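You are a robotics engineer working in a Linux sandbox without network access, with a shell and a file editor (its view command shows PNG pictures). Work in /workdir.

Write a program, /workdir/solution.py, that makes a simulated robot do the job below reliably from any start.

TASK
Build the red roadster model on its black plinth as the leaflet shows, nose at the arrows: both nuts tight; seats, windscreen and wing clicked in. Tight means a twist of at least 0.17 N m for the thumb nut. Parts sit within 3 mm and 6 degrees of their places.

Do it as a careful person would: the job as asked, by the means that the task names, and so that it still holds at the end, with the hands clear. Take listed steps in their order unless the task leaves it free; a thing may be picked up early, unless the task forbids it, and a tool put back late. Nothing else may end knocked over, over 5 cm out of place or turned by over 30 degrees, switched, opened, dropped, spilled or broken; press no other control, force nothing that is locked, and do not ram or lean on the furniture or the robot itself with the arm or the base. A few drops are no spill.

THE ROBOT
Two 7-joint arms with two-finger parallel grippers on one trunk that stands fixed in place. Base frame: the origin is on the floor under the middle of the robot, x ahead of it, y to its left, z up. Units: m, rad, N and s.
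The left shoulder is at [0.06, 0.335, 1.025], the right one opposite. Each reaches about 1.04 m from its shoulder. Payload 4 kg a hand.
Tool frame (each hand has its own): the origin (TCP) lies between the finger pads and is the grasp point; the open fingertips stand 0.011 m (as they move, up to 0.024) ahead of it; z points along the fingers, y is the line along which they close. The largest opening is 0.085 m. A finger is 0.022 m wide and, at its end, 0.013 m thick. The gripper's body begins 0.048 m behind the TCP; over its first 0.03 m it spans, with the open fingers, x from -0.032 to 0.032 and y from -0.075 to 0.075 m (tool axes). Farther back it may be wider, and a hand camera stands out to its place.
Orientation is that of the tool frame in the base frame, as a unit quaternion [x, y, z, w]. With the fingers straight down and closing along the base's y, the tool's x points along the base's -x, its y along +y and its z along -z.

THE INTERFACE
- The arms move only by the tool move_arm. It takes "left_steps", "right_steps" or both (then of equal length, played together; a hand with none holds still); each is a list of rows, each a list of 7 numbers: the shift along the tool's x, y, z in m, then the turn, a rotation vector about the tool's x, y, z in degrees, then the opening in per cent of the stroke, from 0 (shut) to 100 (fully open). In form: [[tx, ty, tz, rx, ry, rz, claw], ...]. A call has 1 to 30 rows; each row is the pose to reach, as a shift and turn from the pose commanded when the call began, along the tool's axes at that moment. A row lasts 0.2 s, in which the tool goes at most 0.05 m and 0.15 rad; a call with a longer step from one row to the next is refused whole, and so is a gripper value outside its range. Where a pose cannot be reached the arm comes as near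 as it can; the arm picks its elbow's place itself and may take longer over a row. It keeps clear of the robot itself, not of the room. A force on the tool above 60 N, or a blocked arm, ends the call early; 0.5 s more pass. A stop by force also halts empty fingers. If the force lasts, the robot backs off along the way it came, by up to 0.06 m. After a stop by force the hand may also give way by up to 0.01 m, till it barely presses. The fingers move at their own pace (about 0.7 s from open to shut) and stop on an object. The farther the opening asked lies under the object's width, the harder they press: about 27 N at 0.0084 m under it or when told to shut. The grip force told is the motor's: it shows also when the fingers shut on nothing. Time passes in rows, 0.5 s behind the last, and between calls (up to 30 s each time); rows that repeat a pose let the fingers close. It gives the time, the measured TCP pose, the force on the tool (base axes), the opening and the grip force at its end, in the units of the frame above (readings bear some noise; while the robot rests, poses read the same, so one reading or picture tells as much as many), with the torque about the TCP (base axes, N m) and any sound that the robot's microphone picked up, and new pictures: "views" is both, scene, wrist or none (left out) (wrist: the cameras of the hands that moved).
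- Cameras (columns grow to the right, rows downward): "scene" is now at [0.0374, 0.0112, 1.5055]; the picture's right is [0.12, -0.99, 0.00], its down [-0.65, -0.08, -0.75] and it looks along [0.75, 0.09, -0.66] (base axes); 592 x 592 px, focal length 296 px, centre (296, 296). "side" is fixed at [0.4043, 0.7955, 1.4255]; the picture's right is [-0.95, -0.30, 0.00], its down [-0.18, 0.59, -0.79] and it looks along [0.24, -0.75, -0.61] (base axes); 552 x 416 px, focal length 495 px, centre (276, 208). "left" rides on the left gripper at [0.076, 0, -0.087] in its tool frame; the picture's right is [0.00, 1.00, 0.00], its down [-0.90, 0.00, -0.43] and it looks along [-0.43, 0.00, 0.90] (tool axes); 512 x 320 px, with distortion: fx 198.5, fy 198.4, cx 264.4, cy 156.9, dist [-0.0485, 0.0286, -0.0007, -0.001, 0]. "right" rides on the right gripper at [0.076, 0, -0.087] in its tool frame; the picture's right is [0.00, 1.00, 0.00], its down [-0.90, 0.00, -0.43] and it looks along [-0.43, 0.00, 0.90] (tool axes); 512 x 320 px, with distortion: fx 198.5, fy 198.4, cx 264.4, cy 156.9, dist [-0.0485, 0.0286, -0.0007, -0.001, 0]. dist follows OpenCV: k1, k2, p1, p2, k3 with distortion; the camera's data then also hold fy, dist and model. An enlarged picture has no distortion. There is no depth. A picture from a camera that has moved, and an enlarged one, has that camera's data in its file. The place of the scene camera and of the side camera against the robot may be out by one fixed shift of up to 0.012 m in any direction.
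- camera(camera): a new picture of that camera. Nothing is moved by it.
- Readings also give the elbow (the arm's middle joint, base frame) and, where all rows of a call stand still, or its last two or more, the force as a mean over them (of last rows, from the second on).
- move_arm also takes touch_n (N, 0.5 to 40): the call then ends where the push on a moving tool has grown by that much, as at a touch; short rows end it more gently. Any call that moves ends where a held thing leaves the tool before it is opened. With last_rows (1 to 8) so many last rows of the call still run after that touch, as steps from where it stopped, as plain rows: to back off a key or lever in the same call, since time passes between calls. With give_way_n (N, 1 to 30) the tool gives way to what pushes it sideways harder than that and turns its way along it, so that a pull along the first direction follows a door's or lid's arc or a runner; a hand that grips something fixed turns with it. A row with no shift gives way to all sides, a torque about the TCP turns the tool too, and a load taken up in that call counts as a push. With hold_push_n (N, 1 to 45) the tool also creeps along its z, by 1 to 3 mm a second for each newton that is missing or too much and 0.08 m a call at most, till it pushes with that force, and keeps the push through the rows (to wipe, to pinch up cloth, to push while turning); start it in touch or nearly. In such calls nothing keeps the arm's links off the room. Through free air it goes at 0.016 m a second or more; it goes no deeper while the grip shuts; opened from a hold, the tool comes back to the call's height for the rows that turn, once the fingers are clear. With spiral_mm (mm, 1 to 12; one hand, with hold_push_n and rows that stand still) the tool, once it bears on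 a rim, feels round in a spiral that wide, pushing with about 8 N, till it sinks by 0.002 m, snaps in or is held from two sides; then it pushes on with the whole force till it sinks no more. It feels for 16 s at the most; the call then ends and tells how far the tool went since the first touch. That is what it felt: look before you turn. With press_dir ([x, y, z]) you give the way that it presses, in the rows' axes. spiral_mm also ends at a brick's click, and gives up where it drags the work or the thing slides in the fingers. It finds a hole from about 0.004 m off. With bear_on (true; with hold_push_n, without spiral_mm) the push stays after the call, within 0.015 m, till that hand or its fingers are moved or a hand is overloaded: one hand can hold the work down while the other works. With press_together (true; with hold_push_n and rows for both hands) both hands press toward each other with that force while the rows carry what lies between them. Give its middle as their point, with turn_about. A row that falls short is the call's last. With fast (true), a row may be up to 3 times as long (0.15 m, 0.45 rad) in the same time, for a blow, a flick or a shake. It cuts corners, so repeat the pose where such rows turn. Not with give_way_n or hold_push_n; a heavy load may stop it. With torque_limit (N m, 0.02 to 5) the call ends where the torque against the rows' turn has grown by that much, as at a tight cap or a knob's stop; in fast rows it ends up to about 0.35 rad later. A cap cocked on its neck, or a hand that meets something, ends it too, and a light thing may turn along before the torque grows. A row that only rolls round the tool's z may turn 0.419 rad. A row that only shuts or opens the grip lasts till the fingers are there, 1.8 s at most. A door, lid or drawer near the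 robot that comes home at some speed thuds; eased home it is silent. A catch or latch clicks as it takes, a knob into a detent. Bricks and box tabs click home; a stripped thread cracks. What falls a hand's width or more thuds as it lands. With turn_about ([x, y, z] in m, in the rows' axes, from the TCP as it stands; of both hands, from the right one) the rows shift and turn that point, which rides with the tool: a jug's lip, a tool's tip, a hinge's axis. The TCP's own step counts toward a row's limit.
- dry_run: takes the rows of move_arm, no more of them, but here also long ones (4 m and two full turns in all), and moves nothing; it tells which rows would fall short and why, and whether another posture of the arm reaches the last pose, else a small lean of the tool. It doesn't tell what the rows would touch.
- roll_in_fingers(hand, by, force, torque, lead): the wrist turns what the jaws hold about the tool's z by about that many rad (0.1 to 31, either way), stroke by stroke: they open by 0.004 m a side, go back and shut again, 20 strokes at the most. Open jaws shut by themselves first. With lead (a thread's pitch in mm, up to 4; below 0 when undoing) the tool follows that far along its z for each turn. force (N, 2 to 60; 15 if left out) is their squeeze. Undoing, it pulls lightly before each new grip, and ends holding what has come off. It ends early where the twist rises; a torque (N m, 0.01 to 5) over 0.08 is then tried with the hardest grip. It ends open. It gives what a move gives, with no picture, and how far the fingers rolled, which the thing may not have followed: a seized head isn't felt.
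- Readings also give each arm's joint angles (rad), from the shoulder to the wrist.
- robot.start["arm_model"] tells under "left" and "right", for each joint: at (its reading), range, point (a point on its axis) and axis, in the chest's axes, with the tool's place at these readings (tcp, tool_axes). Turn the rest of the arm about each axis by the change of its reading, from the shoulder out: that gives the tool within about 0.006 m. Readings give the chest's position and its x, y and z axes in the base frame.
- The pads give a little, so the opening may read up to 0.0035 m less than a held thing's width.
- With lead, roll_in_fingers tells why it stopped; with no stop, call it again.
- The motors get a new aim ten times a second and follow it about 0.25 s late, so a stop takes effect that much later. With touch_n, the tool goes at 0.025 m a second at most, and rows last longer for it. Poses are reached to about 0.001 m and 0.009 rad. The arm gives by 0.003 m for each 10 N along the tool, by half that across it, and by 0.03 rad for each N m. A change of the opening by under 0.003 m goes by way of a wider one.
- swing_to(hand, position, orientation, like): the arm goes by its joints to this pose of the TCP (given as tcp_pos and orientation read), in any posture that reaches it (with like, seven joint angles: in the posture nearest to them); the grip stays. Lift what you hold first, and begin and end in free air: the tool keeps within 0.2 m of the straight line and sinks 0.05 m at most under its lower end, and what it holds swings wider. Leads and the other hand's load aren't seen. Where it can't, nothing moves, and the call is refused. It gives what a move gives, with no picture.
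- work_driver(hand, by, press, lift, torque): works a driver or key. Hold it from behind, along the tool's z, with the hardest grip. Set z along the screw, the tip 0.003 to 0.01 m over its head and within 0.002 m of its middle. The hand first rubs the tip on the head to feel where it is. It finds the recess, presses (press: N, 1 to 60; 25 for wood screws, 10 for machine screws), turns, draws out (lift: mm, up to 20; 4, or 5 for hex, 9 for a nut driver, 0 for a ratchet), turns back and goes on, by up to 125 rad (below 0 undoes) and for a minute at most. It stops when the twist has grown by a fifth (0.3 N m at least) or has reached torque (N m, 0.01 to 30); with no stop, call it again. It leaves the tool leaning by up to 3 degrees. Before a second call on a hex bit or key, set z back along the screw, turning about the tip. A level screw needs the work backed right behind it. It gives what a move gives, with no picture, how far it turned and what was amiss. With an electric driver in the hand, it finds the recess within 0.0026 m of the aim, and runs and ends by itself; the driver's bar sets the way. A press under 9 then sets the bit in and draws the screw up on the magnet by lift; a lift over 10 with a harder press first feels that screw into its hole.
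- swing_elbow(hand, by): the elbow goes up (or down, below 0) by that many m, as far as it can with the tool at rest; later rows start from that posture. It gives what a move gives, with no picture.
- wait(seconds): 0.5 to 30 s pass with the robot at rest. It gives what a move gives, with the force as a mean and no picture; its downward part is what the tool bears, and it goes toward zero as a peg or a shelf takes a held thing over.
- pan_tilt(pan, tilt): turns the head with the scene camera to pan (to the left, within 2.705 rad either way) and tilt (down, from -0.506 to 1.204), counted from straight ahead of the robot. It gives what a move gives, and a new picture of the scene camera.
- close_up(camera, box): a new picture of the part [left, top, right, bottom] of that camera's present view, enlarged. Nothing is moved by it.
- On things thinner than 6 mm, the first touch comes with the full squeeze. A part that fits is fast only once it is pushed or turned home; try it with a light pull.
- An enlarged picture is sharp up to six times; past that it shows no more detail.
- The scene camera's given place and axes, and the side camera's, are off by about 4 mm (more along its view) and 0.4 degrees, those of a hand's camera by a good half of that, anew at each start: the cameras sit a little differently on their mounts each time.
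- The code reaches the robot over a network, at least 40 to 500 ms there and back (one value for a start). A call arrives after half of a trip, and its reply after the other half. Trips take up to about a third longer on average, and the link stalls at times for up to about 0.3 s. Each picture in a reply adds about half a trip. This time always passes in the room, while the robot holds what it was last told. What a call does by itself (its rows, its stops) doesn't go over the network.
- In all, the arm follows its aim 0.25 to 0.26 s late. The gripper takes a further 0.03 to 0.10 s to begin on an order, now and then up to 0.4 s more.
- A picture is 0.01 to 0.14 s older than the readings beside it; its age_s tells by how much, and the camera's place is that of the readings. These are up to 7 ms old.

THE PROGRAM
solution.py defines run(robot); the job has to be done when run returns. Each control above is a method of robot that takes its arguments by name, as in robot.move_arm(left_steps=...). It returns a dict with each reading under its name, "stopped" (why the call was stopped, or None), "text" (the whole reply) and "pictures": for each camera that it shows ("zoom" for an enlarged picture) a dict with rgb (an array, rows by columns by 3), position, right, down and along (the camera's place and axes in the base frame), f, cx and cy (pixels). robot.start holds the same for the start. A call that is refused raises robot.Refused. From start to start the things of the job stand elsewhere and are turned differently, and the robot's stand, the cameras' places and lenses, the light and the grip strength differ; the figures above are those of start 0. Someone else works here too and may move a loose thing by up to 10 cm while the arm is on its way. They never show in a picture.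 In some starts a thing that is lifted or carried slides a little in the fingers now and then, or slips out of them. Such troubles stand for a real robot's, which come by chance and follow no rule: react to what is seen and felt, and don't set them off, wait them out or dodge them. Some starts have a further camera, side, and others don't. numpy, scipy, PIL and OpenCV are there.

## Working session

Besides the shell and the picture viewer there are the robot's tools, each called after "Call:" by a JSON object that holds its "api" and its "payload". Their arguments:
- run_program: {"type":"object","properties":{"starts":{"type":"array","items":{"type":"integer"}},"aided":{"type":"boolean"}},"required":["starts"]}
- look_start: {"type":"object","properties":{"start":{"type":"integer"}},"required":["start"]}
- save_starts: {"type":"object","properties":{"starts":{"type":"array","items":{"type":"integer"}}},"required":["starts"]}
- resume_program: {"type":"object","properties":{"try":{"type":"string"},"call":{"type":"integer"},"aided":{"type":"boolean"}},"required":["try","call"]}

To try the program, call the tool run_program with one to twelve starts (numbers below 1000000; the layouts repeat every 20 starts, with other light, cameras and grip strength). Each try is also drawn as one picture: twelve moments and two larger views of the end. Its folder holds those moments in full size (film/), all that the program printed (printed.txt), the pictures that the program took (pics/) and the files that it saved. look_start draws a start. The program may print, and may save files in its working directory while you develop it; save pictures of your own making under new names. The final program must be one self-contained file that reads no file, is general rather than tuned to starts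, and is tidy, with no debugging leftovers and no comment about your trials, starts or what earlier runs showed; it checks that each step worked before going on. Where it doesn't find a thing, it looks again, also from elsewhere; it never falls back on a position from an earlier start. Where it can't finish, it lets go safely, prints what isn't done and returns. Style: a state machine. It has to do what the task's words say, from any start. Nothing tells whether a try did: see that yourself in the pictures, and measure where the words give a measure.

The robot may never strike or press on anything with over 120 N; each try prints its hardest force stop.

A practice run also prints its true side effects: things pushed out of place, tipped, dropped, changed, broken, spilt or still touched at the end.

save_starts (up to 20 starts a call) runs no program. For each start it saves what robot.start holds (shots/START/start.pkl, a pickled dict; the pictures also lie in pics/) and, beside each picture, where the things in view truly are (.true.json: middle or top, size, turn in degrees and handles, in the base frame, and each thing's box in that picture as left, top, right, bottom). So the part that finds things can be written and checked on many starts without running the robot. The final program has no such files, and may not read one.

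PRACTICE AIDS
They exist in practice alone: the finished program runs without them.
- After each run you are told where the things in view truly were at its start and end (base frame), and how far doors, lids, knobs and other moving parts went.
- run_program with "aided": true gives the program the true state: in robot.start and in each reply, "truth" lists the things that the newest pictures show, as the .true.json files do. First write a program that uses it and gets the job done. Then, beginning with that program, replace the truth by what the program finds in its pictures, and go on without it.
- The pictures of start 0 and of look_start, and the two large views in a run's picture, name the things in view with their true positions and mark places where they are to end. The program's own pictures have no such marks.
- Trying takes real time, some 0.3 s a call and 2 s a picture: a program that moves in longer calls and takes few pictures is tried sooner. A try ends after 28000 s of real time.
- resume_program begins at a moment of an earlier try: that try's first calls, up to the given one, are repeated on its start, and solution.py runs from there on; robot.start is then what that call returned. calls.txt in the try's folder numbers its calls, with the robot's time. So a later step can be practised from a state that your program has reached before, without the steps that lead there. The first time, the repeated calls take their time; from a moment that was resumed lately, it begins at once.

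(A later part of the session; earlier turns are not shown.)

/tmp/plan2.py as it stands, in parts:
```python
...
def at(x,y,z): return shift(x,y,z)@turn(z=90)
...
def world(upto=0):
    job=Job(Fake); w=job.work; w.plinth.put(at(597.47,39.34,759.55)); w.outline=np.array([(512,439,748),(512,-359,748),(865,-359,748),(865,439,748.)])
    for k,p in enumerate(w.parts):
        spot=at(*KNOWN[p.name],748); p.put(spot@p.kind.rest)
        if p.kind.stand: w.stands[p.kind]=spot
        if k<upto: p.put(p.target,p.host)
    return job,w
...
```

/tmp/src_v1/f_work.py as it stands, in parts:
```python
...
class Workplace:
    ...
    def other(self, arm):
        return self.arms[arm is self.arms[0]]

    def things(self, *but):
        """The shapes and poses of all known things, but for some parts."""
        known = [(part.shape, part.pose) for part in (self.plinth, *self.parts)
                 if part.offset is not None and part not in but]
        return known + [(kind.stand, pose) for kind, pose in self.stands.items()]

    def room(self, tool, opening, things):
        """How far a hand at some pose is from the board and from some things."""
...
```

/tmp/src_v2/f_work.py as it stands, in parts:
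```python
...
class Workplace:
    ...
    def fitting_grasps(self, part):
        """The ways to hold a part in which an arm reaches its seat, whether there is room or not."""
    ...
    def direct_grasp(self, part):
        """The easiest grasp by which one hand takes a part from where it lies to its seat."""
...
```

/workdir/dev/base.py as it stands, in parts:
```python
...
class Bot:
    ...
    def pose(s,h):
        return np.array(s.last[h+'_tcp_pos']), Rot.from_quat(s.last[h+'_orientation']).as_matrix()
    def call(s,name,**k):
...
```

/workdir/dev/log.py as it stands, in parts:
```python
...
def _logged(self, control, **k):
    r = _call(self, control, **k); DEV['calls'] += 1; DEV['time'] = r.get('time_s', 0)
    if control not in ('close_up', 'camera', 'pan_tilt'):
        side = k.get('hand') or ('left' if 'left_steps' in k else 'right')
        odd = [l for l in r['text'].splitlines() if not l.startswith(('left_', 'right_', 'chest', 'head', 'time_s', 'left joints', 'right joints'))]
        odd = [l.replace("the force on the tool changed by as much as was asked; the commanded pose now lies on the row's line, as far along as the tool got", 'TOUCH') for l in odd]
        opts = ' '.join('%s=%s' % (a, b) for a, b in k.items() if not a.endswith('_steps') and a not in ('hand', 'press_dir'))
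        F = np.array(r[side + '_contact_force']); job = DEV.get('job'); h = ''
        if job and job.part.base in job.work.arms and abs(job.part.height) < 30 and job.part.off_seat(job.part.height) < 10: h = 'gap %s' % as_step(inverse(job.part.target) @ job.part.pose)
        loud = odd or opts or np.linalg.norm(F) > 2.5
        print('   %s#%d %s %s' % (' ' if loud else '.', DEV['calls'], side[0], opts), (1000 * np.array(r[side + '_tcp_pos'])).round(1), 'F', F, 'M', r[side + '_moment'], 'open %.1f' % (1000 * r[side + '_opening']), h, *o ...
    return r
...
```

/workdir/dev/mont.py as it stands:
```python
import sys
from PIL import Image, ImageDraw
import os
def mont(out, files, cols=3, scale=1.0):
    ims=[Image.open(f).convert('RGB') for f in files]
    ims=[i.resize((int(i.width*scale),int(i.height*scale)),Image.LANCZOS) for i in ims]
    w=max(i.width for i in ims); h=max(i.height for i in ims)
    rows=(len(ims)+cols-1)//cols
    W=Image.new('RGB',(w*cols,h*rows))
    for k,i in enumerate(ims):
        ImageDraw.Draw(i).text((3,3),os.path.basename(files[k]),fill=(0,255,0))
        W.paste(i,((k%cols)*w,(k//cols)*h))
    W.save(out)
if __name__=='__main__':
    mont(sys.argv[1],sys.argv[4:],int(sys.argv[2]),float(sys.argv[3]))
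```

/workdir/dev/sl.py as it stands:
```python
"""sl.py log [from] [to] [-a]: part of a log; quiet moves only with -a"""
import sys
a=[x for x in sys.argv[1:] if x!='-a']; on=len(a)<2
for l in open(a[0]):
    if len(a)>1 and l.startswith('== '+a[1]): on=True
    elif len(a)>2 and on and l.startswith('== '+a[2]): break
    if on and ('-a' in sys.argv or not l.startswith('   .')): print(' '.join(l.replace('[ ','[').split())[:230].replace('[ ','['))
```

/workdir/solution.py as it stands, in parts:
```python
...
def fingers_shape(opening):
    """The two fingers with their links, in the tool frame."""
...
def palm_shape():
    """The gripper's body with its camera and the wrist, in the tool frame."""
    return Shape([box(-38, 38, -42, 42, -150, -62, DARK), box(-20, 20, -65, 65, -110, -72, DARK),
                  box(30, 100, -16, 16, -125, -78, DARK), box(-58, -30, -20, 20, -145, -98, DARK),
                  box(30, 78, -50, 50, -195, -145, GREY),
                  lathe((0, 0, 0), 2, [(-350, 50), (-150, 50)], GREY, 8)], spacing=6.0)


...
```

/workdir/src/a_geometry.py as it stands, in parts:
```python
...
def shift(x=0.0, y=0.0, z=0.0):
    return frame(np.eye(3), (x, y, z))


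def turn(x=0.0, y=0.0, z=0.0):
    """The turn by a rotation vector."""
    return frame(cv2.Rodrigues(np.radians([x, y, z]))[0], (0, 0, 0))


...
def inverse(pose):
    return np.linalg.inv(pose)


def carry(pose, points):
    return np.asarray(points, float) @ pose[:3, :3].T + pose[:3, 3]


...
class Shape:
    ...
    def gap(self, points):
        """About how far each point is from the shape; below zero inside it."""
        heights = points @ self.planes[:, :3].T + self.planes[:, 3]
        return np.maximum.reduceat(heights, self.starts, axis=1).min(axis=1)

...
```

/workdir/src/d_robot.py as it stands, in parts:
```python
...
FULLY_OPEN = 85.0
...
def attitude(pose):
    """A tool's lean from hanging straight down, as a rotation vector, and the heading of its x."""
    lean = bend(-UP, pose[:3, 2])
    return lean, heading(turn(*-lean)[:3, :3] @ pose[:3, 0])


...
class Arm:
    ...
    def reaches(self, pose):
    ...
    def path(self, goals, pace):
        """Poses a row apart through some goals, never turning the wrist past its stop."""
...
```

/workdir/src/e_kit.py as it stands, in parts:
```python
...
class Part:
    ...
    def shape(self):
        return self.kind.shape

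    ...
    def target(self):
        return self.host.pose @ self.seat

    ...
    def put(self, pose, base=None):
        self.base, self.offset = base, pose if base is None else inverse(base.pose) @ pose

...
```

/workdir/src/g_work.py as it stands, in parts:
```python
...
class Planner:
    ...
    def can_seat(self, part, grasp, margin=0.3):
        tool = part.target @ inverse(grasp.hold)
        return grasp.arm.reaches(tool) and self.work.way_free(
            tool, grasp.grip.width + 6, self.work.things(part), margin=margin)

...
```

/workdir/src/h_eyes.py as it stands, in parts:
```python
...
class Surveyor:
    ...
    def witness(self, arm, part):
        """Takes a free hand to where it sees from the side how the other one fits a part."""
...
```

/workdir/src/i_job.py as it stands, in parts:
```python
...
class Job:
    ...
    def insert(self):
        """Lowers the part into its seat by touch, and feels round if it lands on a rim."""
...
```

View /tmp/m.png

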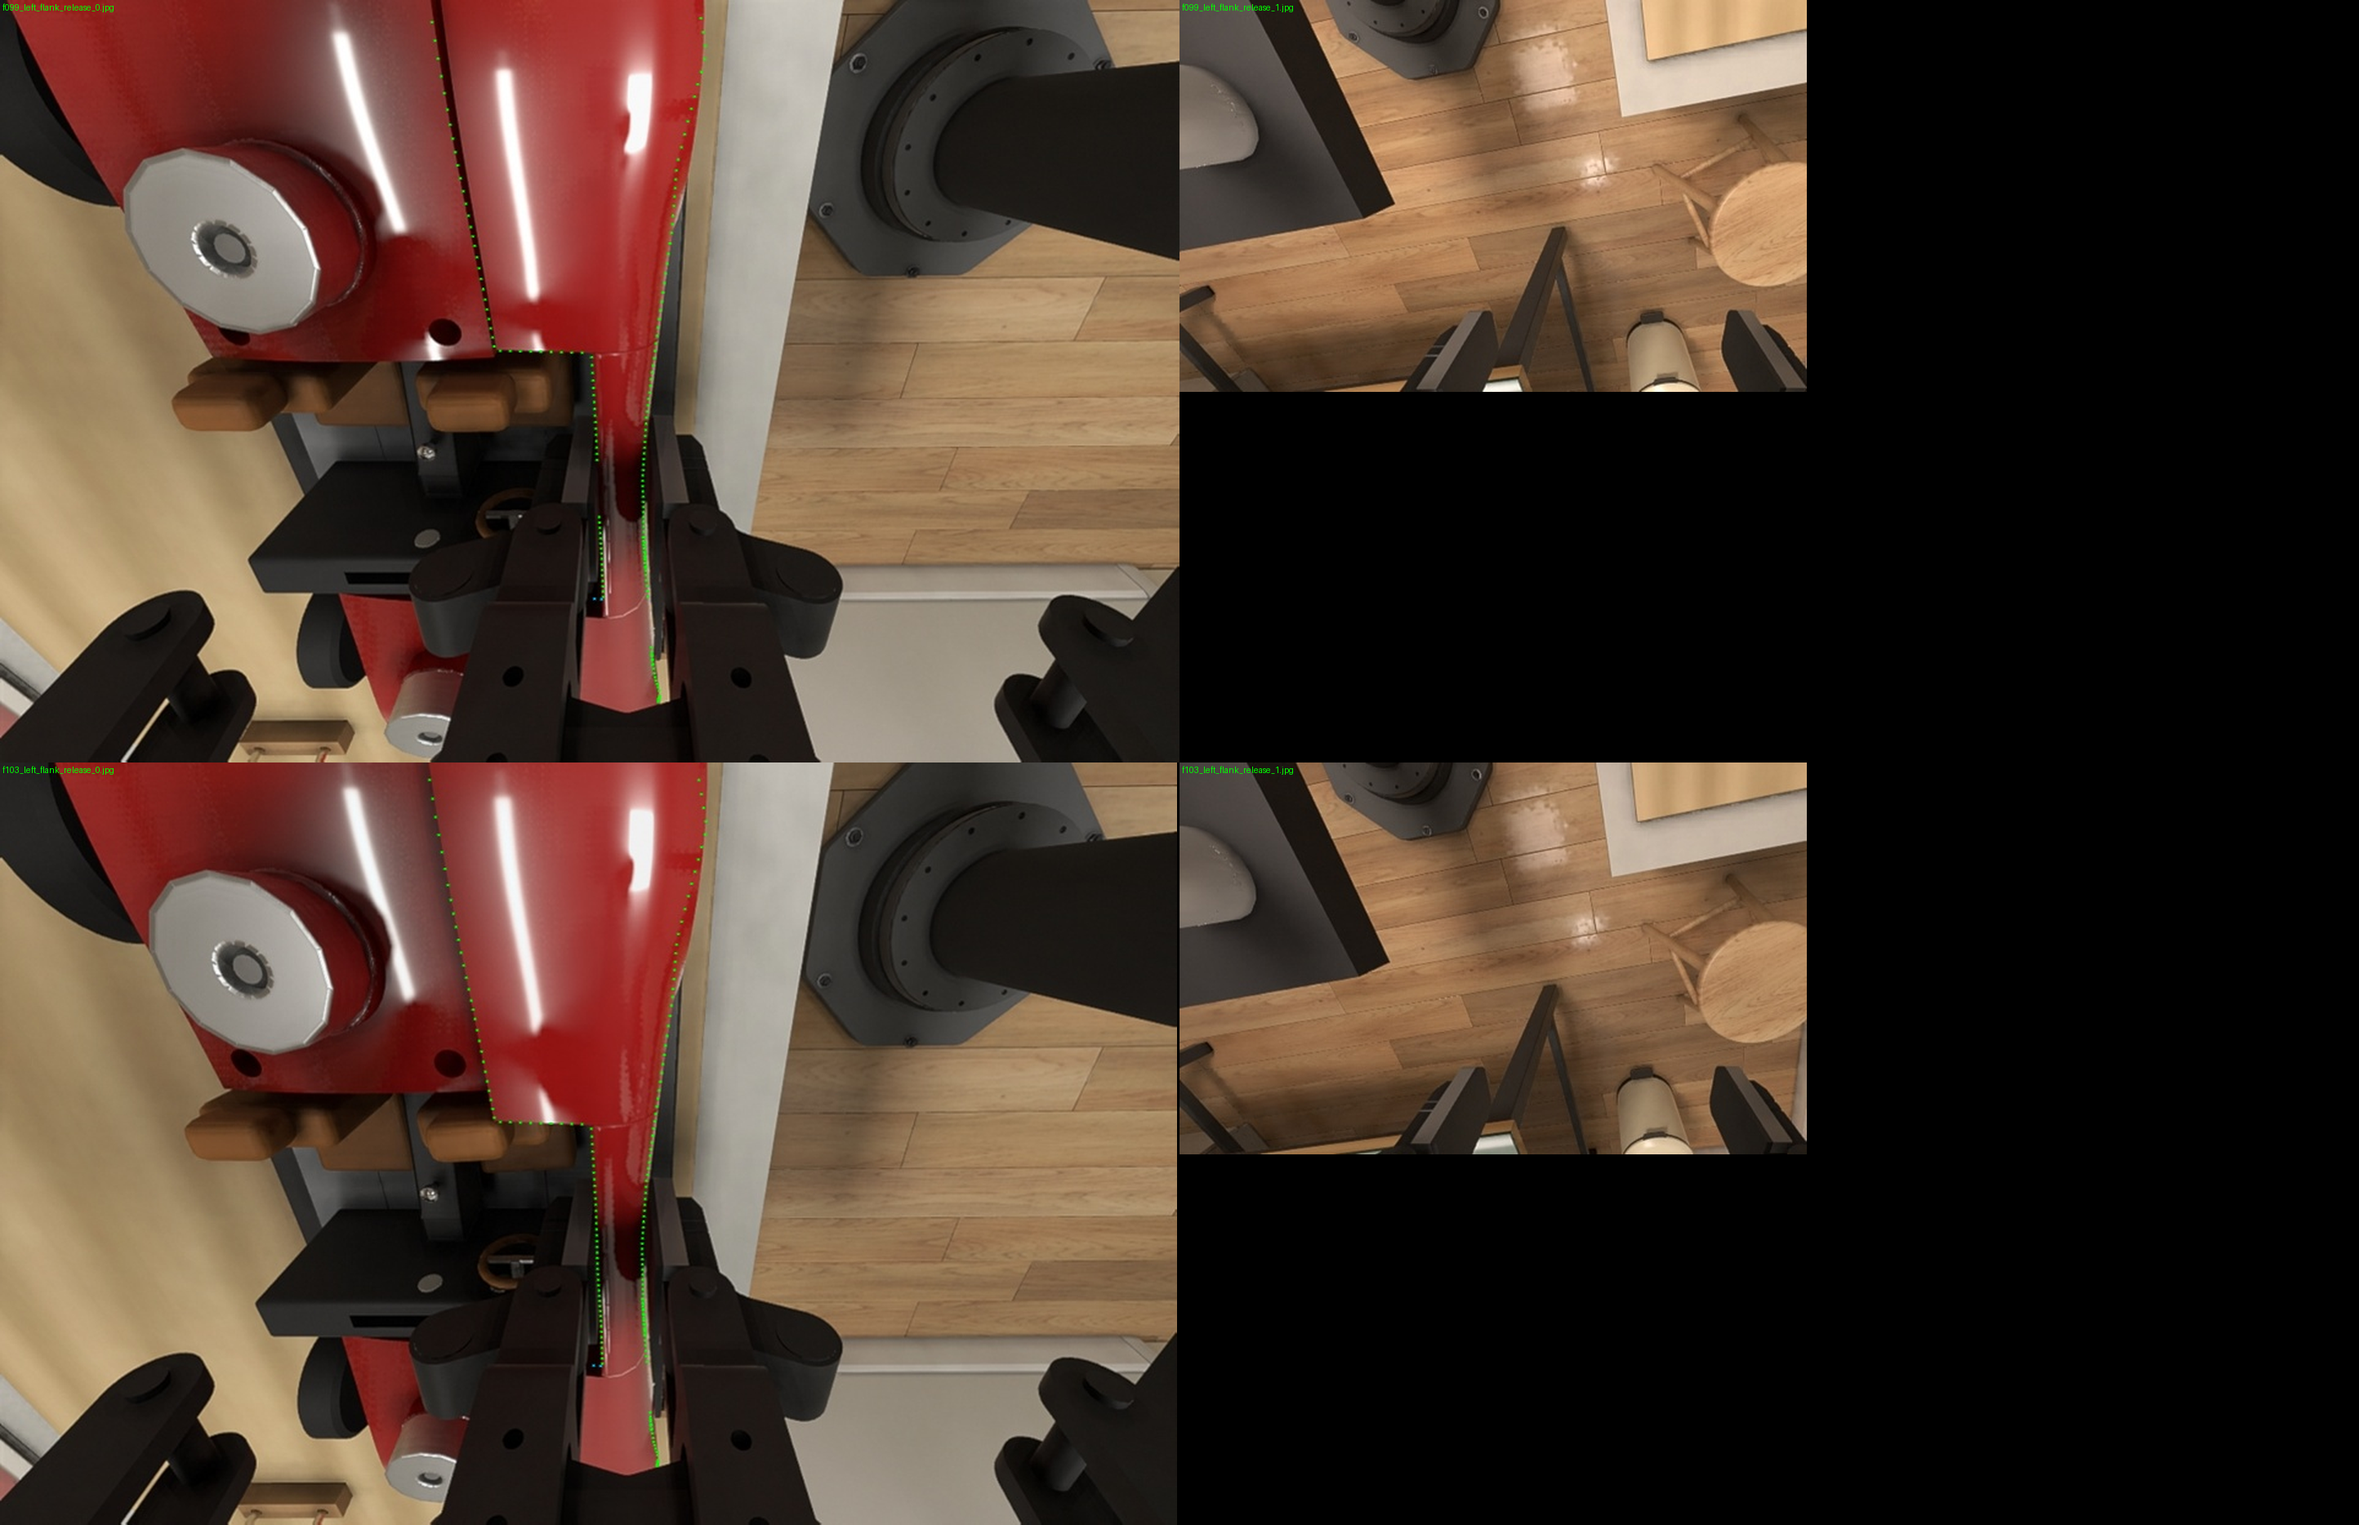

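```bash
cd /workdir/runs/016_start104; ls | grep right_flank | grep jpg | head -12; cat /tmp/plan2.py; python3 /workdir/dev/mont.py /tmp/m.png 2 0.9 $(ls f*right_flank_release_*.jpg | head -2) $(ls f*right_flank_check_*.jpg | head -2); grep -n "flank" -A12 /workdir/dev/asm1.py | head -60
```

```text
f099_right_flank_approach_0.jpg
f100_right_flank_approach_0.jpg
f101_right_flank_bring_0.jpg
f101_right_flank_bring_1.jpg
f102_right_flank_bring_0.jpg
f102_right_flank_bring_1.jpg
f103_right_flank_release_0.jpg
f103_right_flank_release_1.jpg
f104_right_flank_release_0.jpg
f104_right_flank_release_1.jpg
f105_right_flank_check_0.jpg
f105_right_flank_check_1.jpg
import sys,time; sys.path.insert(0,'/workdir/dev')
from off import *
def at(x,y,z): return shift(x,y,z)@turn(z=90)
KNOWN = {'floor pan': (743.4, 39.7), 'front wheel set': (606.5, 393.3), 'rear wheel set': (766.5, 393.3), 'dashboard': (732.9, -172.65),
         'centre console': (629, -210.7), 'left seat': (559, -185.4), 'right seat': (559, -253.4), 'bonnet': (563.5, 292.66),
         'rear deck': (656.65, 288.8), 'front nut': (618, -320.8), 'rear nut': (556, -320.8), 'left flank': (882.55, 208.5),
         'right flank': (792.1, -127.5), 'windscreen': (732.9, -238.7), 'wing': (733, -315.65), 'roll hoop': (746.3, 289.5)}
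class Fake: start=pickle.load(open('/workdir/shots/0/start.pkl','rb'))
def world(upto=0):
    job=Job(Fake); w=job.work; w.plinth.put(at(597.47,39.34,759.55)); w.outline=np.array([(512,439,748),(512,-359,748),(865,-359,748),(865,439,748.)])
    for k,p in enumerate(w.parts):
        spot=at(*KNOWN[p.name],748); p.put(spot@p.kind.rest)
        if p.kind.stand: w.stands[p.kind]=spot
        if k<upto: p.put(p.target,p.host)
    return job,w
if __name__=='__main__':
    job,w=world()
    for p in w.parts:
        t0=time.time(); g=job.plan.direct_grasp(p); job.part,job.grasp=p,g
        hs=np.arange(p.depth+12,120,3); h=next(h for h in hs if all(clearance(p.shape,p.target@shift(*p.berth,h),*t)>=10 for t in w.things(p)))
        print(p.name,g.arm.name,'%.2f'%g.cost,g.grip.at,g.grip.play,g.cant,attitude(p.pose@g.entry)[0].round(),'stand-off %.0f'%apart(w.stand_off(g.arm,p.pose@g.entry),p.pose@g.entry)[0],'hover',h,'%.1fs'%(time.time()-t0))
        p.put(p.target,p.host)
```

View /tmp/m.png

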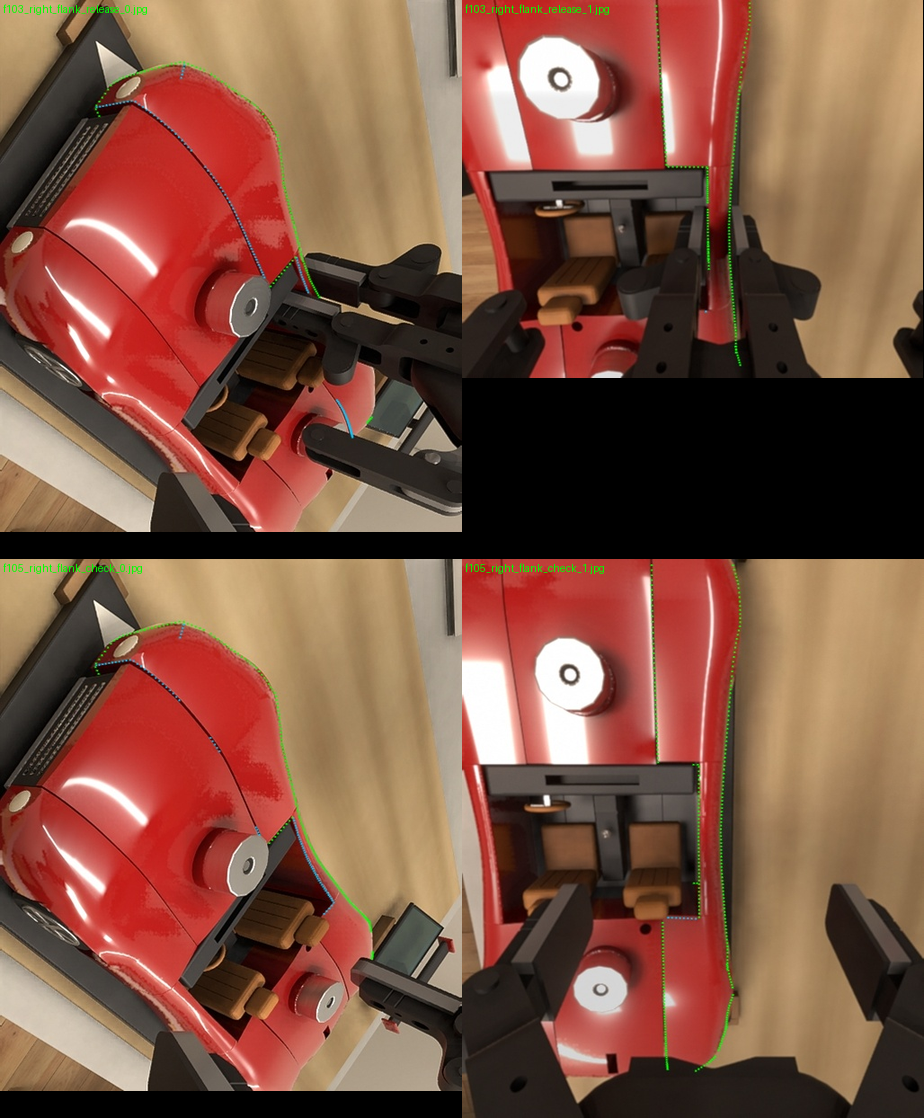

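```bash
cd /workdir; cp /tmp/plan2.py dev/plan2.py; cat > /tmp/t6.py <<'E'
import sys; sys.path.insert(0,'/workdir/dev')
from plan2 import *
for k in range(16):
    job,w=world(k); p=w.parts[k]; g=job.plan.direct_grasp(p); arm=w.other(g.arm); hold=g.arm
    tool=p.target@shift(*p.berth,p.depth+16 if k not in (11,12) else 64)@inverse(g.hold)
    w.link.readings[hold.name+'_tcp_pos']=tool[:3,3]/1000; w.link.readings[hold.name+'_orientation']=Rotation.from_matrix(tool[:3,:3]).as_quat(); w.link.readings[hold.name+'_opening']=g.grip.width/1000
    p.put(tool@g.hold,hold); got=[]
    def tff(arm,choices):
        ok=[]
        for c,pose in sorted(choices,key=lambda c:c[0]):
            hand = carry(pose, np.vstack([fingers_shape(FULLY_OPEN).hull, palm_shape().skin]))
            gaps = [shape.gap(carry(inverse(at), hand)).min() for shape, at in w.other(arm).hand()]
            ok.append((hand[:,2].min()-w.board>75, min(gaps)>70, w.room(pose,85,w.things())>5,round(min(gaps))))
        print(p.name,hold.name,'cam x',tool[:3,0].round(1),len(choices),'free',sum(all(o[:3]) for o in ok), [o[3] for o in ok] if k in (11,12) else '',[int(o[0]) for o in ok] if k in (11,12) else '')
    job.eyes.take_first_free=tff; job.eyes.witness(arm,p)
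E
python3 /tmp/t6.py
```

```text
floor pan left cam x [-0.  -1.   0.2] 15 free 15  
front wheel set left cam x [-0. -1.  0.] 15 free 1  
rear wheel set left cam x [-0. -1.  0.] 14 free 1  
dashboard right cam x [1.  0.  0.2] 14 free 6  
centre console right cam x [-0.  1.  0.] 15 free 0  
left seat right cam x [-0.  1.  0.] 15 free 3  
right seat right cam x [-0.  1.  0.] 15 free 5  
bonnet left cam x [-0. -1.  0.] 15 free 2  
rear deck left cam x [-0. -1.  0.] 15 free 4  
front nut right cam x [0.9 0.5 0. ] 15 free 5  
rear nut right cam x [0.9 0.5 0. ] 15 free 5  
left flank left cam x [-0. -1.  0.] 17 free 0 [56, 60, 63, 63, 59, 63, 68, 35, 38, 59, 47, 38, 34, 50, 41, 27, 35] [1, 1, 1, 1, 1, 1, 1, 1, 1, 1, 1, 1, 1, 1, 1, 1, 1]
right flank right cam x [-0.   1.   0.2] 15 free 7 [93, 90, 82, 77, 78, 73, 107, 55, 53, 65, 47, 53, 55, 62, 43] [1, 1, 1, 1, 1, 1, 1, 1, 1, 1, 1, 1, 1, 1, 1]
windscreen right cam x [ 1.  -0.1  0.1] 15 free 15  
wing right cam x [1. 0. 0.] 15 free 7  
roll hoop left cam x [1.  0.  0.1] 15 free 3  
```

```bash
cd /workdir; python3 dev/sl.py runs/016_start105/log.txt windscreen | cut -c1-210 | head -75
```

```text
== windscreen -> APPROACH 3621s real
grasp right cost 1.19 (-7.25, 0, 13) play 5.5 cant -5 lean [34. -0. 0.] [37. 0. -0.]
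> approach #587 0s 3621s real
f124_windscreen_approach windscreen 0.82/658 moved [0.63 -0.84 -0.08 2.66 -0.09 -0.09]
f125_windscreen_approach windscreen 0.29/674 moved [0.02 -0.28 1.18 -1.63 -0.72 -0.06]
windscreen: it lies otherwise than planned
> recover #594 0s 3643s real
== windscreen -> APPROACH 3645s real
grasp right cost 2.75 (-8.75, 8, 15) play 5.5 cant -10 lean [32. -0. 0.] [37. 0. -0.]
> approach #594 0s 3645s real
f126_windscreen_approach windscreen 0.83/650 moved [0.22 -0.03 -0.21 0.03 0.16 0.01]
f127_windscreen_approach windscreen 0.29/671 moved [-0.58 -0.91 -0.06 1. 0.01 0.07]
> pick #600 0s 3663s real
#602 r touch_n=6 [725.7 -264.3 793.9] F [-0.9 -0.8 3. ] M [-0.14, 0.04, -0.04] open 10.0
#603 r [725.8 -261.1 794.7] F [-0.1 3.8 3.3] M [0.25, -0.01, -0.02] open 2.2
#604 r touch_n=20 [725.5 -263.1 816.8] F [0.4 -0.2 0.6] M [0.04, -0.04, -0.02] open 2.2
> bring #604 1540s 3678s real
f128_windscreen_bring windscreen 0.62/576 moved [0.15 0.17 1.02 -1.84 0.69 0.07]
f129_windscreen_bring windscreen 0.67/564 moved [0.35 0.28 0.48 -0.17 -0.28 0.4 ]
car moved [-0.48 0.46 0.13] vs target [0.78 -0.27 24.59 -0.52 1.89 -0.27] off 1.9 low []
> insert #610 0s 3711s real
#612 r touch_n=5 [590.7 41.4 860.8] F [-0.3 -0.3 0.2] M [-0.03, 0.01, -0.03] open 2.2 gap [-0.18 -0.16 12.64 -0.14 -0.03 0.34]
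#613 r touch_n=5 [590.8 40.8 848.1] F [-1. -1.6 1.4] M [-0.07, -0.03, -0.04] open 2.2 gap [-0.88 -0.35 -0.1 -0.21 0.08 0.2 ] heard: snap stopped in row 18 (right hand): TOUCH
#614 r hold_push_n=8 [591. 41.1 847.9] F [-3.4 -2. 7.9] M [-0.08, -0.03, -0.03] open 2.2 gap [-0.51 -0.61 -0.23 -0.35 -0.03 0.27]
#615 r [591. 40.9 847.8] F [0.1 -1.5 5. ] M [-0.06, -0.09, -0.03] open 2.2 gap [-0.73 -0.72 -0.32 -0.42 -0.03 0.12]
> click #615 1570s 3736s real
> release #615 1570s 3736s real
f130_windscreen_release windscreen 0.72/493 moved [0.31 -0.36 -0.6 0.77 -0.26 0.2 ]
f131_windscreen_release windscreen 0.70/497 moved [-0.44 0.34 -0.52 -1.28 0.29 1.51]
car moved [0.08 0.12 -0.09] vs target [-1.41 -0.34 -0.59 -1.46 -0.63 1.9 ] off 3.2 low []
windscreen: it hasn't gone into its seat
> recover #619 0s 3757s real
#620 r touch_n=20 [589.5 40.5 869.9] F [0. -0.2 0.5] M [-0.03, 0.01, -0.01] open 2.2 gap [-1.81 1.43 21.46 -1.14 -0.63 2.01]
> bring #620 1580s 3779s real
#622 r [592.4 42.2 890.3] F [-4. -7.4 20.9] M [0.25, 0.19, -0.05] open 2.2
f132_windscreen_bring windscreen 0.61/602 moved [1.09 0.22 0.34 0.49 -0.13 0.84]
f133_windscreen_bring windscreen 0.63/586 moved [0.14 0.32 0.66 0.27 0.04 -0.28]
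car moved [-0.65 -0.48 0.17] vs target [0.28 -3.7 42.66 0.39 -1.21 -1.09] off 4.0 low ['dashboard 0.07/613', 'centre console 0.45/280', 'right flank 0.44/423']
> insert #629 0s 3832s real
#631 r touch_n=5 [591.1 41.9 890.9] F [-0.2 -0.4 0.6] M [0.0, -0.03, -0.04] open 2.2 stopped in row 3 (right hand): TOUCH
#632 r touch_n=5 [590.6 41.5 890.4] F [0.2 -0.9 -0.2] M [-0.04, 0.02, -0.01] open 2.2 stopped in row 6 (right hand): TOUCH
#633 r touch_n=5 [591. 41.3 890.3] F [0.7 1. 0.4] M [0.05, 0.07, 0.01] open 2.2 stopped in row 7 (right hand): TOUCH
#634 r hold_push_n=8 [591.1 40.9 889.8] F [-0.2 -1. 7. ] M [0.14, 0.27, 0.03] open 2.2
#635 r [591. 40.8 889.9] F [0.9 -0.9 6.1] M [0.15, 0.21, -0.01] open 2.2
#636 r hold_push_n=12 spiral_mm=3 [589.3 36.6 869.3] F [-0.1 -0.4 1.4] M [-0.02, 0.02, -0.03] open 2.2 gap [-5.97 -0.7 21.09 -2.47 1.01 0.61] the right tool went since the first touch: [-0.0018, -0.0041, -0.020
#638 r touch_n=5 [589.8 37.1 869.3] F [-0.1 0.2 1.9] M [-0.02, 0.02, 0.0] open 2.2 gap [-5.32 -0.98 21.13 -2.11 0.75 0.61] stopped in row 6 (right hand): TOUCH
#639 r hold_push_n=8 [589.8 37.5 868.9] F [0.1 -0.9 7.5] M [0.07, 0.04, 0.02] open 2.2 gap [-4.82 -1.12 20.83 -2.37 0.61 0.64]
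#640 r [590. 37.1 869. ] F [-0.8 -0.3 4.7] M [0.09, 0.02, 0.0] open 2.2 gap [-5.15 -1.24 20.96 -2.26 0.5 0.68]
> click #640 1624s 3926s real
> release #640 1624s 3926s real
f134_windscreen_release windscreen 0.62/563 moved [0.16 0.05 0.03 -1.66 -0.01 0.95]
f135_windscreen_release windscreen 0.66/564 moved [0.4 0.36 0.31 -0.14 -0.23 0.13]
car moved [0.77 0. 0.06] vs target [-6.57 -1.03 20.54 -1.72 1.9 0.3 ] off 7.2 low ['rear wheel set 0.53/42', 'dashboard 0.15/477', 'centre console 0.48/223']
windscreen: it hasn't gone into its seat
> recover #644 0s 3942s real
#645 r touch_n=20 [588.6 36.8 890.6] F [-0.2 -0.2 -0.8] M [0.02, -0.01, 0.04] open 2.2
#647 r [607.6 318.7 891.9] F [0.5 -2.7 0.1] M [-0.14, 0.11, 0.02] open 2.2 stops so far: 1 stopped in row 19 (right hand): the arm was blocked; the commanded pose is now the measured one
windscreen: stopped in row 19 (right hand): the arm was blocked; the commanded pose is now the measured one
> recover #647 1644s 3986s real
#648 r touch_n=20 [605.9 320. 916. ] F [0.5 -0.2 -1.1] M [-0.02, 0.0, 0.0] open 2.2 stops so far: 1
> bring #648 1646s 3992s real
#649 r [590.5 42.1 873. ] F [-0.1 -0.5 0.2] M [-0.04, -0.03, -0.01] open 2.2 gap [-0.42 -0.52 25.09 0.25 -0.13 -0.11] stops so far: 1
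#650 l [539.9 256.2 947.7] F [0.3 -0.4 -0.3] M [0.03, -0.01, 0.02] open 85.2 gap [-0.42 -0.42 25.09 0.25 -0.13 -0.11] stops so far: 1
f136_windscreen_bring windscreen 0.65/611 moved [0.48 -1.13 0.24 0.56 -1.43 1.21]
f137_windscreen_bring windscreen 0.63/610 moved [-0.27 -0.01 -0.2 0.12 0.3 -0.15]
car moved [1.44 -0.18 -0.03] vs target [-1. -0.29 24.96 2.25 -0.49 -1.19] off 2.8 low ['plinth 0.04/125', 'front wheel set 0.01/42', 'dashboard 0.10/579', 'centre console 0.01/209', 'left seat 0.00/221', 'right
> insert #654 0s 4018s real
#655 r [589.1 43.3 872.7] F [0.2 0.6 -0.1] M [0.01, 0.02, -0.01] open 2.2 gap [0.2 0.32 24.82 0.06 -0.1 0.21] stops so far: 1
#656 r touch_n=5 [589.9 43.7 860.6] F [-1. 0.1 0.5] M [0.03, -0.02, -0.02] open 2.2 gap [0.63 -0.46 12.72 0.06 -0.1 0.21] stops so far: 1
#657 r touch_n=5 [589.1 43.4 845.1] F [0.2 0.3 -0.8] M [-0.04, -0.02, 0.02] open 2.2 gap [0.38 0.37 -2.78 0.06 -0.1 0.21] stops so far: 1
#658 r hold_push_n=8 [590.1 43.9 825.8] F [-0.8 -1.8 8.4] M [0.05, 0.38, 0.11] open 2.2 gap [0.99 -0.41 -22.07 0.46 -0.25 0.12] stops so far: 1
#659 r [589.2 43.4 826.3] F [-0.6 0.1 2.7] M [0.11, 0.15, -0.06] open 2.2 gap [0.35 0.04 -21.56 -0.01 -0.1 -0.29] stops so far: 1
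> click #659 1673s 4041s real
> release #659 1673s 4041s real
f138_windscreen_release windscreen 0.73/215 moved [-0. -0.14 -0.83 0.57 -0.23 0.35]
```

```bash
cd /workdir; python3 dev/sl.py runs/016_start103/log.txt windscreen 2>/dev/null| cut -c1-190 | head -48; for s in 100 101 102 104 106; do echo "--$s"; python3 dev/sl.py runs/016_start$s/log.txt windscreen wing 2>/dev/null | grep -E 'grasp|^f.*(approach|bring|release|check)|car moved|open [0-9]\.[0-9]( |$).*snap' | awk '!/ 0\.[0-4][0-9]\// || /car moved/' | sed 's/car moved \[[^]]*\] vs target//' | cut -c1-150 | awk 'NR<=5 || /off|snap/'; done
```

```text
== windscreen -> APPROACH 3145s real
grasp right cost 1.17 (-7.25, 0, 13) play 5.5 cant -5 lean [34. -0. 0.] [37. 0. -0.]
> approach #490 0s 3145s real
f107_windscreen_approach windscreen 0.87/633 moved [-0.41 -1.2 -0.08 2.37 0.03 -0.04]
f108_windscreen_approach windscreen 0.31/674 moved [-0.19 -0.33 0.73 0.33 -0.39 0.01]
windscreen: it lies otherwise than planned
> recover #497 0s 3161s real
windscreen: there is no room for the fingers
> recover #497 0s 3172s real
== windscreen -> SEARCH 3172s real
> search #497 0s 3172s real
stock: missing [] changed [('windscreen', [684.0, 63.0, 766.0], -5)]
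f109_windscreen_search windscreen 0.31/574 moved [3.45 -0.26 -3.93 0.63 -2.16 0.78]
f110_windscreen_search windscreen 0.00/0 moved [0. 0. 0. 0. 0. 0.]
f111_windscreen_search windscreen 0.00/0 moved [-0. 0. 0. 0. -0. 0.]
f112_windscreen_search windscreen 0.86/735 moved [731.82 -238.86 758.49 4.74 -5.3 89.82]
windscreen: there is no room for the fingers
> recover #526 0s 3324s real
== windscreen -> SEARCH 3324s real
> search #526 0s 3324s real
stock: missing [] changed [('windscreen', [732.0, -247.0, 766.0], 90)]
f113_windscreen_search windscreen 0.00/0 moved [-0. 0. 0. 0. -0. 0.]
f114_windscreen_search windscreen 0.87/704 moved [731.75 -238.97 758.38 5.15 -5.38 89.76]
windscreen: there is no room for the fingers
> recover #540 0s 3387s real
== windscreen -> SEARCH 3387s real
> search #540 0s 3387s real
stock: missing [] changed [('windscreen', [689.0, -1.0, 766.0], 10)]
f115_windscreen_search windscreen 0.43/510 moved [3.37 -1.63 -4.86 -0.37 -3.08 0.14]
f116_windscreen_search windscreen 0.24/656 moved [633.53 39.43 811.25 -83.26 -47.28 38.55]
f117_windscreen_search windscreen 0.00/0 moved [-0. 0. 0. 0. -0. 0.]
f118_windscreen_search windscreen 0.88/734 moved [731.57 -238.97 758.66 4.88 -5.22 89.76]
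== windscreen -> APPROACH 3559s real
grasp right cost 2.49 (-7.5, 32, 13.2) play 10.0 cant 0.0 lean [-47. -0. 0.] [-53. 0. 0.]
> approach #569 0s 3559s real
f119_windscreen_approach windscreen 0.76/663 moved [0.25 0.1 -0.13 -0.06 0.25 -0.18]
f120_windscreen_approach windscreen 0.33/581 moved [-0.9 -2.11 -0.17 2.85 0.09 0.1 ]
> pick #575 0s 3586s real
#577 r touch_n=6 [699.8 -229.9 787.6] F [-0.9 0. 0.1] M [0.0, -0.02, -0.01] open 45.1
windscreen: the fingers don't hold it
> recover #578 1477s 3594s real
#580 r touch_n=8 [695.6 -207.5 811.2] F [0.5 -0.1 -0.5] M [0.0, 0.0, 0.02] open 4.9
== windscreen -> SEARCH 3606s real
> search #582 1483s 3606s real
f121_windscreen_search roll hoop 0.65/157 moved [-1.74 0.07 -0.03 0.18 0.21 2.15]
stock: missing [] changed [('windscreen', [732.0, -248.0, 766.0], 90)]
f122_windscreen_search windscreen 0.00/0 moved [-0. 0. 0. 0. -0. 0.]
f123_windscreen_search windscreen 0.86/704 moved [731.91 -238.83 758.27 5.28 -5.77 89.84]
--100
grasp right cost 1.19 (-7.25, 0, 13) play 5.5 cant -5 lean [34. -0. 0.] [37. -0. 0.]
f160_windscreen_approach windscreen 0.83/640 moved [-2.05 0.26 -0.2 2.73 0.03 -0.19]
grasp right cost 2.74 (-8.75, 8, 15) play 5.5 cant -10 lean [32. -0. 0.] [37. -0. 0.]
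f162_windscreen_approach windscreen 0.85/649 moved [0.17 -0.13 0.33 0.03 -0.05 -0.07]
f164_windscreen_bring windscreen 0.73/576 moved [-0.58 -0.67 0.46 0.62 0.18 -0. ]
 [0.38 -0.55 25.86 -0.12 -0.39 -0.15] off 0.8 low ['left flank 0.54/276']
#867 r touch_n=5 [587.8 45. 847.8] F [-0.6 -0.4 0.8] M [-0.01, 0.02, 0.01] open 1.8 gap [-0.15 -0.56 -0.04 -0.12 0.08 -0.15] heard: snap stopped in ro
 [-0.03 -0.34 0.29 0. -0.06 -0.32] off 0.5 low ['left flank 0.47/260']
 [0.18 -0.19 0.1 0.01 1.02 -0.13] off 0.9 low []
--101
grasp right cost 1.19 (-7.25, 0, 13) play 5.5 cant -5 lean [34. -0. 0.] [37. 0. -0.]
f140_windscreen_approach windscreen 0.82/622 moved [0.39 -0.65 -0.25 2.83 -0.12 0. ]
grasp right cost 2.74 (-8.75, 8, 15) play 5.5 cant -10 lean [32. -0. 0.] [37. 0. -0.]
f142_windscreen_approach windscreen 0.85/649 moved [0.12 -0.05 0.36 -0.11 0.1 0.06]
f144_windscreen_bring windscreen 0.70/583 moved [-0.75 -0.3 0.86 0.55 0.24 -0.07]
 [-0.7 1.14 26.41 0.04 -0.52 -0.03] off 1.5 low []
#676 r touch_n=5 [589.4 42.7 848.2] F [0. -0.9 1.1] M [-0.02, -0.1, -0.01] open 1.9 gap [-0.39 0.56 -0.17 -0.07 -0.05 -0.07] heard: snap stopped in ro
 [-0.14 0.17 0.15 0.08 1.31 0.15] off 0.7 low []
 [0.44 0.13 -0.26 0.03 1.08 0.07] off 1.0 low []
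--102
grasp right cost 1.18 (-7.25, 0, 13) play 5.5 cant -5 lean [34. 0. -0.] [37. 0. -0.]
f119_windscreen_approach windscreen 0.82/621 moved [-0.62 -0.08 0.43 2.89 0.09 -0.33]
grasp right cost 2.74 (-8.75, 8, 15) play 5.5 cant -10 lean [32. 0. -0.] [37. 0. -0.]
f121_windscreen_approach windscreen 0.84/673 moved [0.18 0.09 -0.39 -0.42 0.08 0.09]
f123_windscreen_bring windscreen 0.71/596 moved [0.64 0.26 -0.28 0.35 0.07 0.3 ]
 [-0.05 -0.17 26.18 0.16 0.22 -0.43] off 0.5 low ['rear wheel set 0.55/43']
#603 r touch_n=5 [587.6 43.9 847.7] F [-0.5 -0.3 0.5] M [-0.05, -0.06, 0.02] open 2.0 gap [0.09 -0.21 0.2 -0.02 -0.25 0.11] heard: snap stopped in row
 [-0.09 -0.02 0.19 -0.52 -0.28 -0.6 ] off 0.8 low ['front wheel set 0.43/42']
 [0.19 0.14 -0.11 -0.46 1.14 -0.45] off 1.1 low ['rear wheel set 0.54/44']
--104
grasp right cost 1.18 (-7.25, 0, 13) play 5.5 cant -5 lean [34. 0. -0.] [37. -0. 0.]
f115_windscreen_approach windscreen 0.84/646 moved [-0.88 0.37 -0.19 2.88 -0.01 -0.17]
grasp right cost 2.74 (-8.75, 8, 15) play 5.5 cant -10 lean [32. -0. 0.] [37. -0. 0.]
f117_windscreen_approach windscreen 0.82/649 moved [0.13 -0.13 -0.32 -0.03 0.06 0.05]
f119_windscreen_bring windscreen 0.71/606 moved [-1.37 0.5 -0.65 1.14 0.07 -0.72]
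 [-1.33 1.28 25.66 -0.36 -1.1 0.67] off 2.7 low []
#552 r touch_n=5 [590.3 45.6 846.9] F [0.5 -0.2 2.4] M [0.0, -0.12, 0.03] open 1.6 gap [-0.39 -0.58 -0.24 -0.33 -0.12 0.2 ] heard: snap
 [0.08 -0.04 -0.15 -0.51 -0.12 0.01] off 0.4 low []
 [0.29 -0.01 -0.04 -0.05 1.06 -0.31] off 1.0 low []
--106
grasp right cost 1.18 (-7.25, 0, 13) play 5.5 cant -5 lean [34. -0. 0.] [37. 0. -0.]
f127_windscreen_approach windscreen 0.82/651 moved [-1.19 1.19 0.2 2.5 -0.22 0. ]
grasp right cost 2.74 (-8.75, 8, 15) play 5.5 cant -10 lean [32. -0. 0.] [37. 0. -0.]
f129_windscreen_approach windscreen 0.84/649 moved [0.01 -0.08 0.16 0.18 0.11 -0.01]
f131_windscreen_bring windscreen 0.69/560 moved [-1.55 -0.22 1.99 0.33 -0.17 0.02]
 [1.5 1.2 28.04 0.34 -0.25 -0.15] off 2.0 low []
#673 r touch_n=5 [590.2 45.2 848.7] F [-0.6 0.3 0.5] M [0.0, -0.03, -0.02] open 1.8 gap [0.09 -0.68 0.02 -0.1 -0.11 0.07] heard: snap stopped in row 1
 [0.02 -0.14 0.12 0.13 -0.1 0.15] off 0.3 low []
 [0.4 -0.03 -0.16 0.02 1.04 -0.02] off 0.9 low []
```

```bash
cd /workdir; cat > /tmp/t7.py <<'E'
import sys; sys.path.insert(0,'/workdir/dev')
from plan2 import *
job,w=world(13); p=w.parts[13]; p.put(at(732.9,-238.9,758.4)@turn(y=-5.3)); wing=w.parts[14]
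names={id(q.shape):q.name for q in w.parts}; rows=[]
for g in job.plan.fitting_grasps(p):
    for cant in (0,5,-5,-7,-10,-13):
      for sg in (1,-1):
        c=replace(g,cant=cant*sg); tool=p.pose@c.entry
        if not g.arm.reaches(tool) or tool[2,2]>-0.3: continue
        oth=min(w.room(tool@shift(z=-b),c.opening,w.things(p)) for b in (0,8,16,30))
        if oth>-1: rows.append((abs(cant),oth,w.room(tool,c.opening,[(p.shape,p.pose)]),g.arm.name,g.grip.at,round(g.cost,2),cant*sg,attitude(tool)[0].round(),job.plan.can_seat(p,c)))
for k in (0,5,7,10,13):
    print('cant',k)
    for r in sorted([r for r in rows if r[0]==k and r[-1]],key=lambda r:-r[1])[:4]: print('  %.1f %.1f'%r[1:3],*r[3:])
E
python3 /tmp/t7.py; cd runs/016_start105; python3 /workdir/dev/mont.py /tmp/m.png 2 1.1 f126_windscreen_approach_0.jpg f126_windscreen_approach_1.jpg f130_windscreen_release_0.jpg f130_windscreen_release_1.jpg
```

```text
cant 0
cant 5
  -0.7 2.6 right (-7.25, 0, 13) 0.6 -5 [ 36. -16.   0.] True
  -0.7 2.6 right (-7.25, 0, 13) 0.6 -5 [ 36. -16.   0.] True
  -0.7 2.7 right (-7.25, 0, 13) 0.0 -5 [37. -0.  0.] True
  -0.7 2.7 right (-7.25, 0, 13) 0.0 -5 [37. -0.  0.] True
cant 7
  0.1 2.5 right (-7.25, 0, 13) 0.0 -7 [35. -0.  0.] True
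  0.0 2.5 right (-7.25, 0, 13) 0.2 -7 [35.  5. -0.] True
  0.0 2.5 right (-7.25, 0, 13) 0.2 -7 [35. -5.  0.] True
  -0.0 3.0 right (-10.25, 0, 17) 0.3 -7 [35. -0.  0.] True
cant 10
  0.7 2.8 right (-7.25, 0, 13) 0.0 -10 [32. -0.  0.] True
  0.7 2.8 right (-8.75, 8, 15) 0.6 -10 [32. -0.  0.] True
  0.7 2.8 right (-8.75, -8, 15) 0.9 -10 [32. -0.  0.] True
  0.6 2.5 right (-7.25, 0, 13) 0.81 -10 [ 30. -21.   0.] True
cant 13
  1.6 2.6 right (-7.25, 0, 13) 0.0 -13 [29. -0.  0.] True
  1.2 2.6 right (-7.25, 0, 13) 0.2 -13 [29.  5. -0.] True
  1.2 2.6 right (-7.25, 0, 13) 0.2 -13 [29. -5.  0.] True
  1.2 2.6 right (-8.75, 8, 15) 0.6 -13 [29. -0.  0.] True
```

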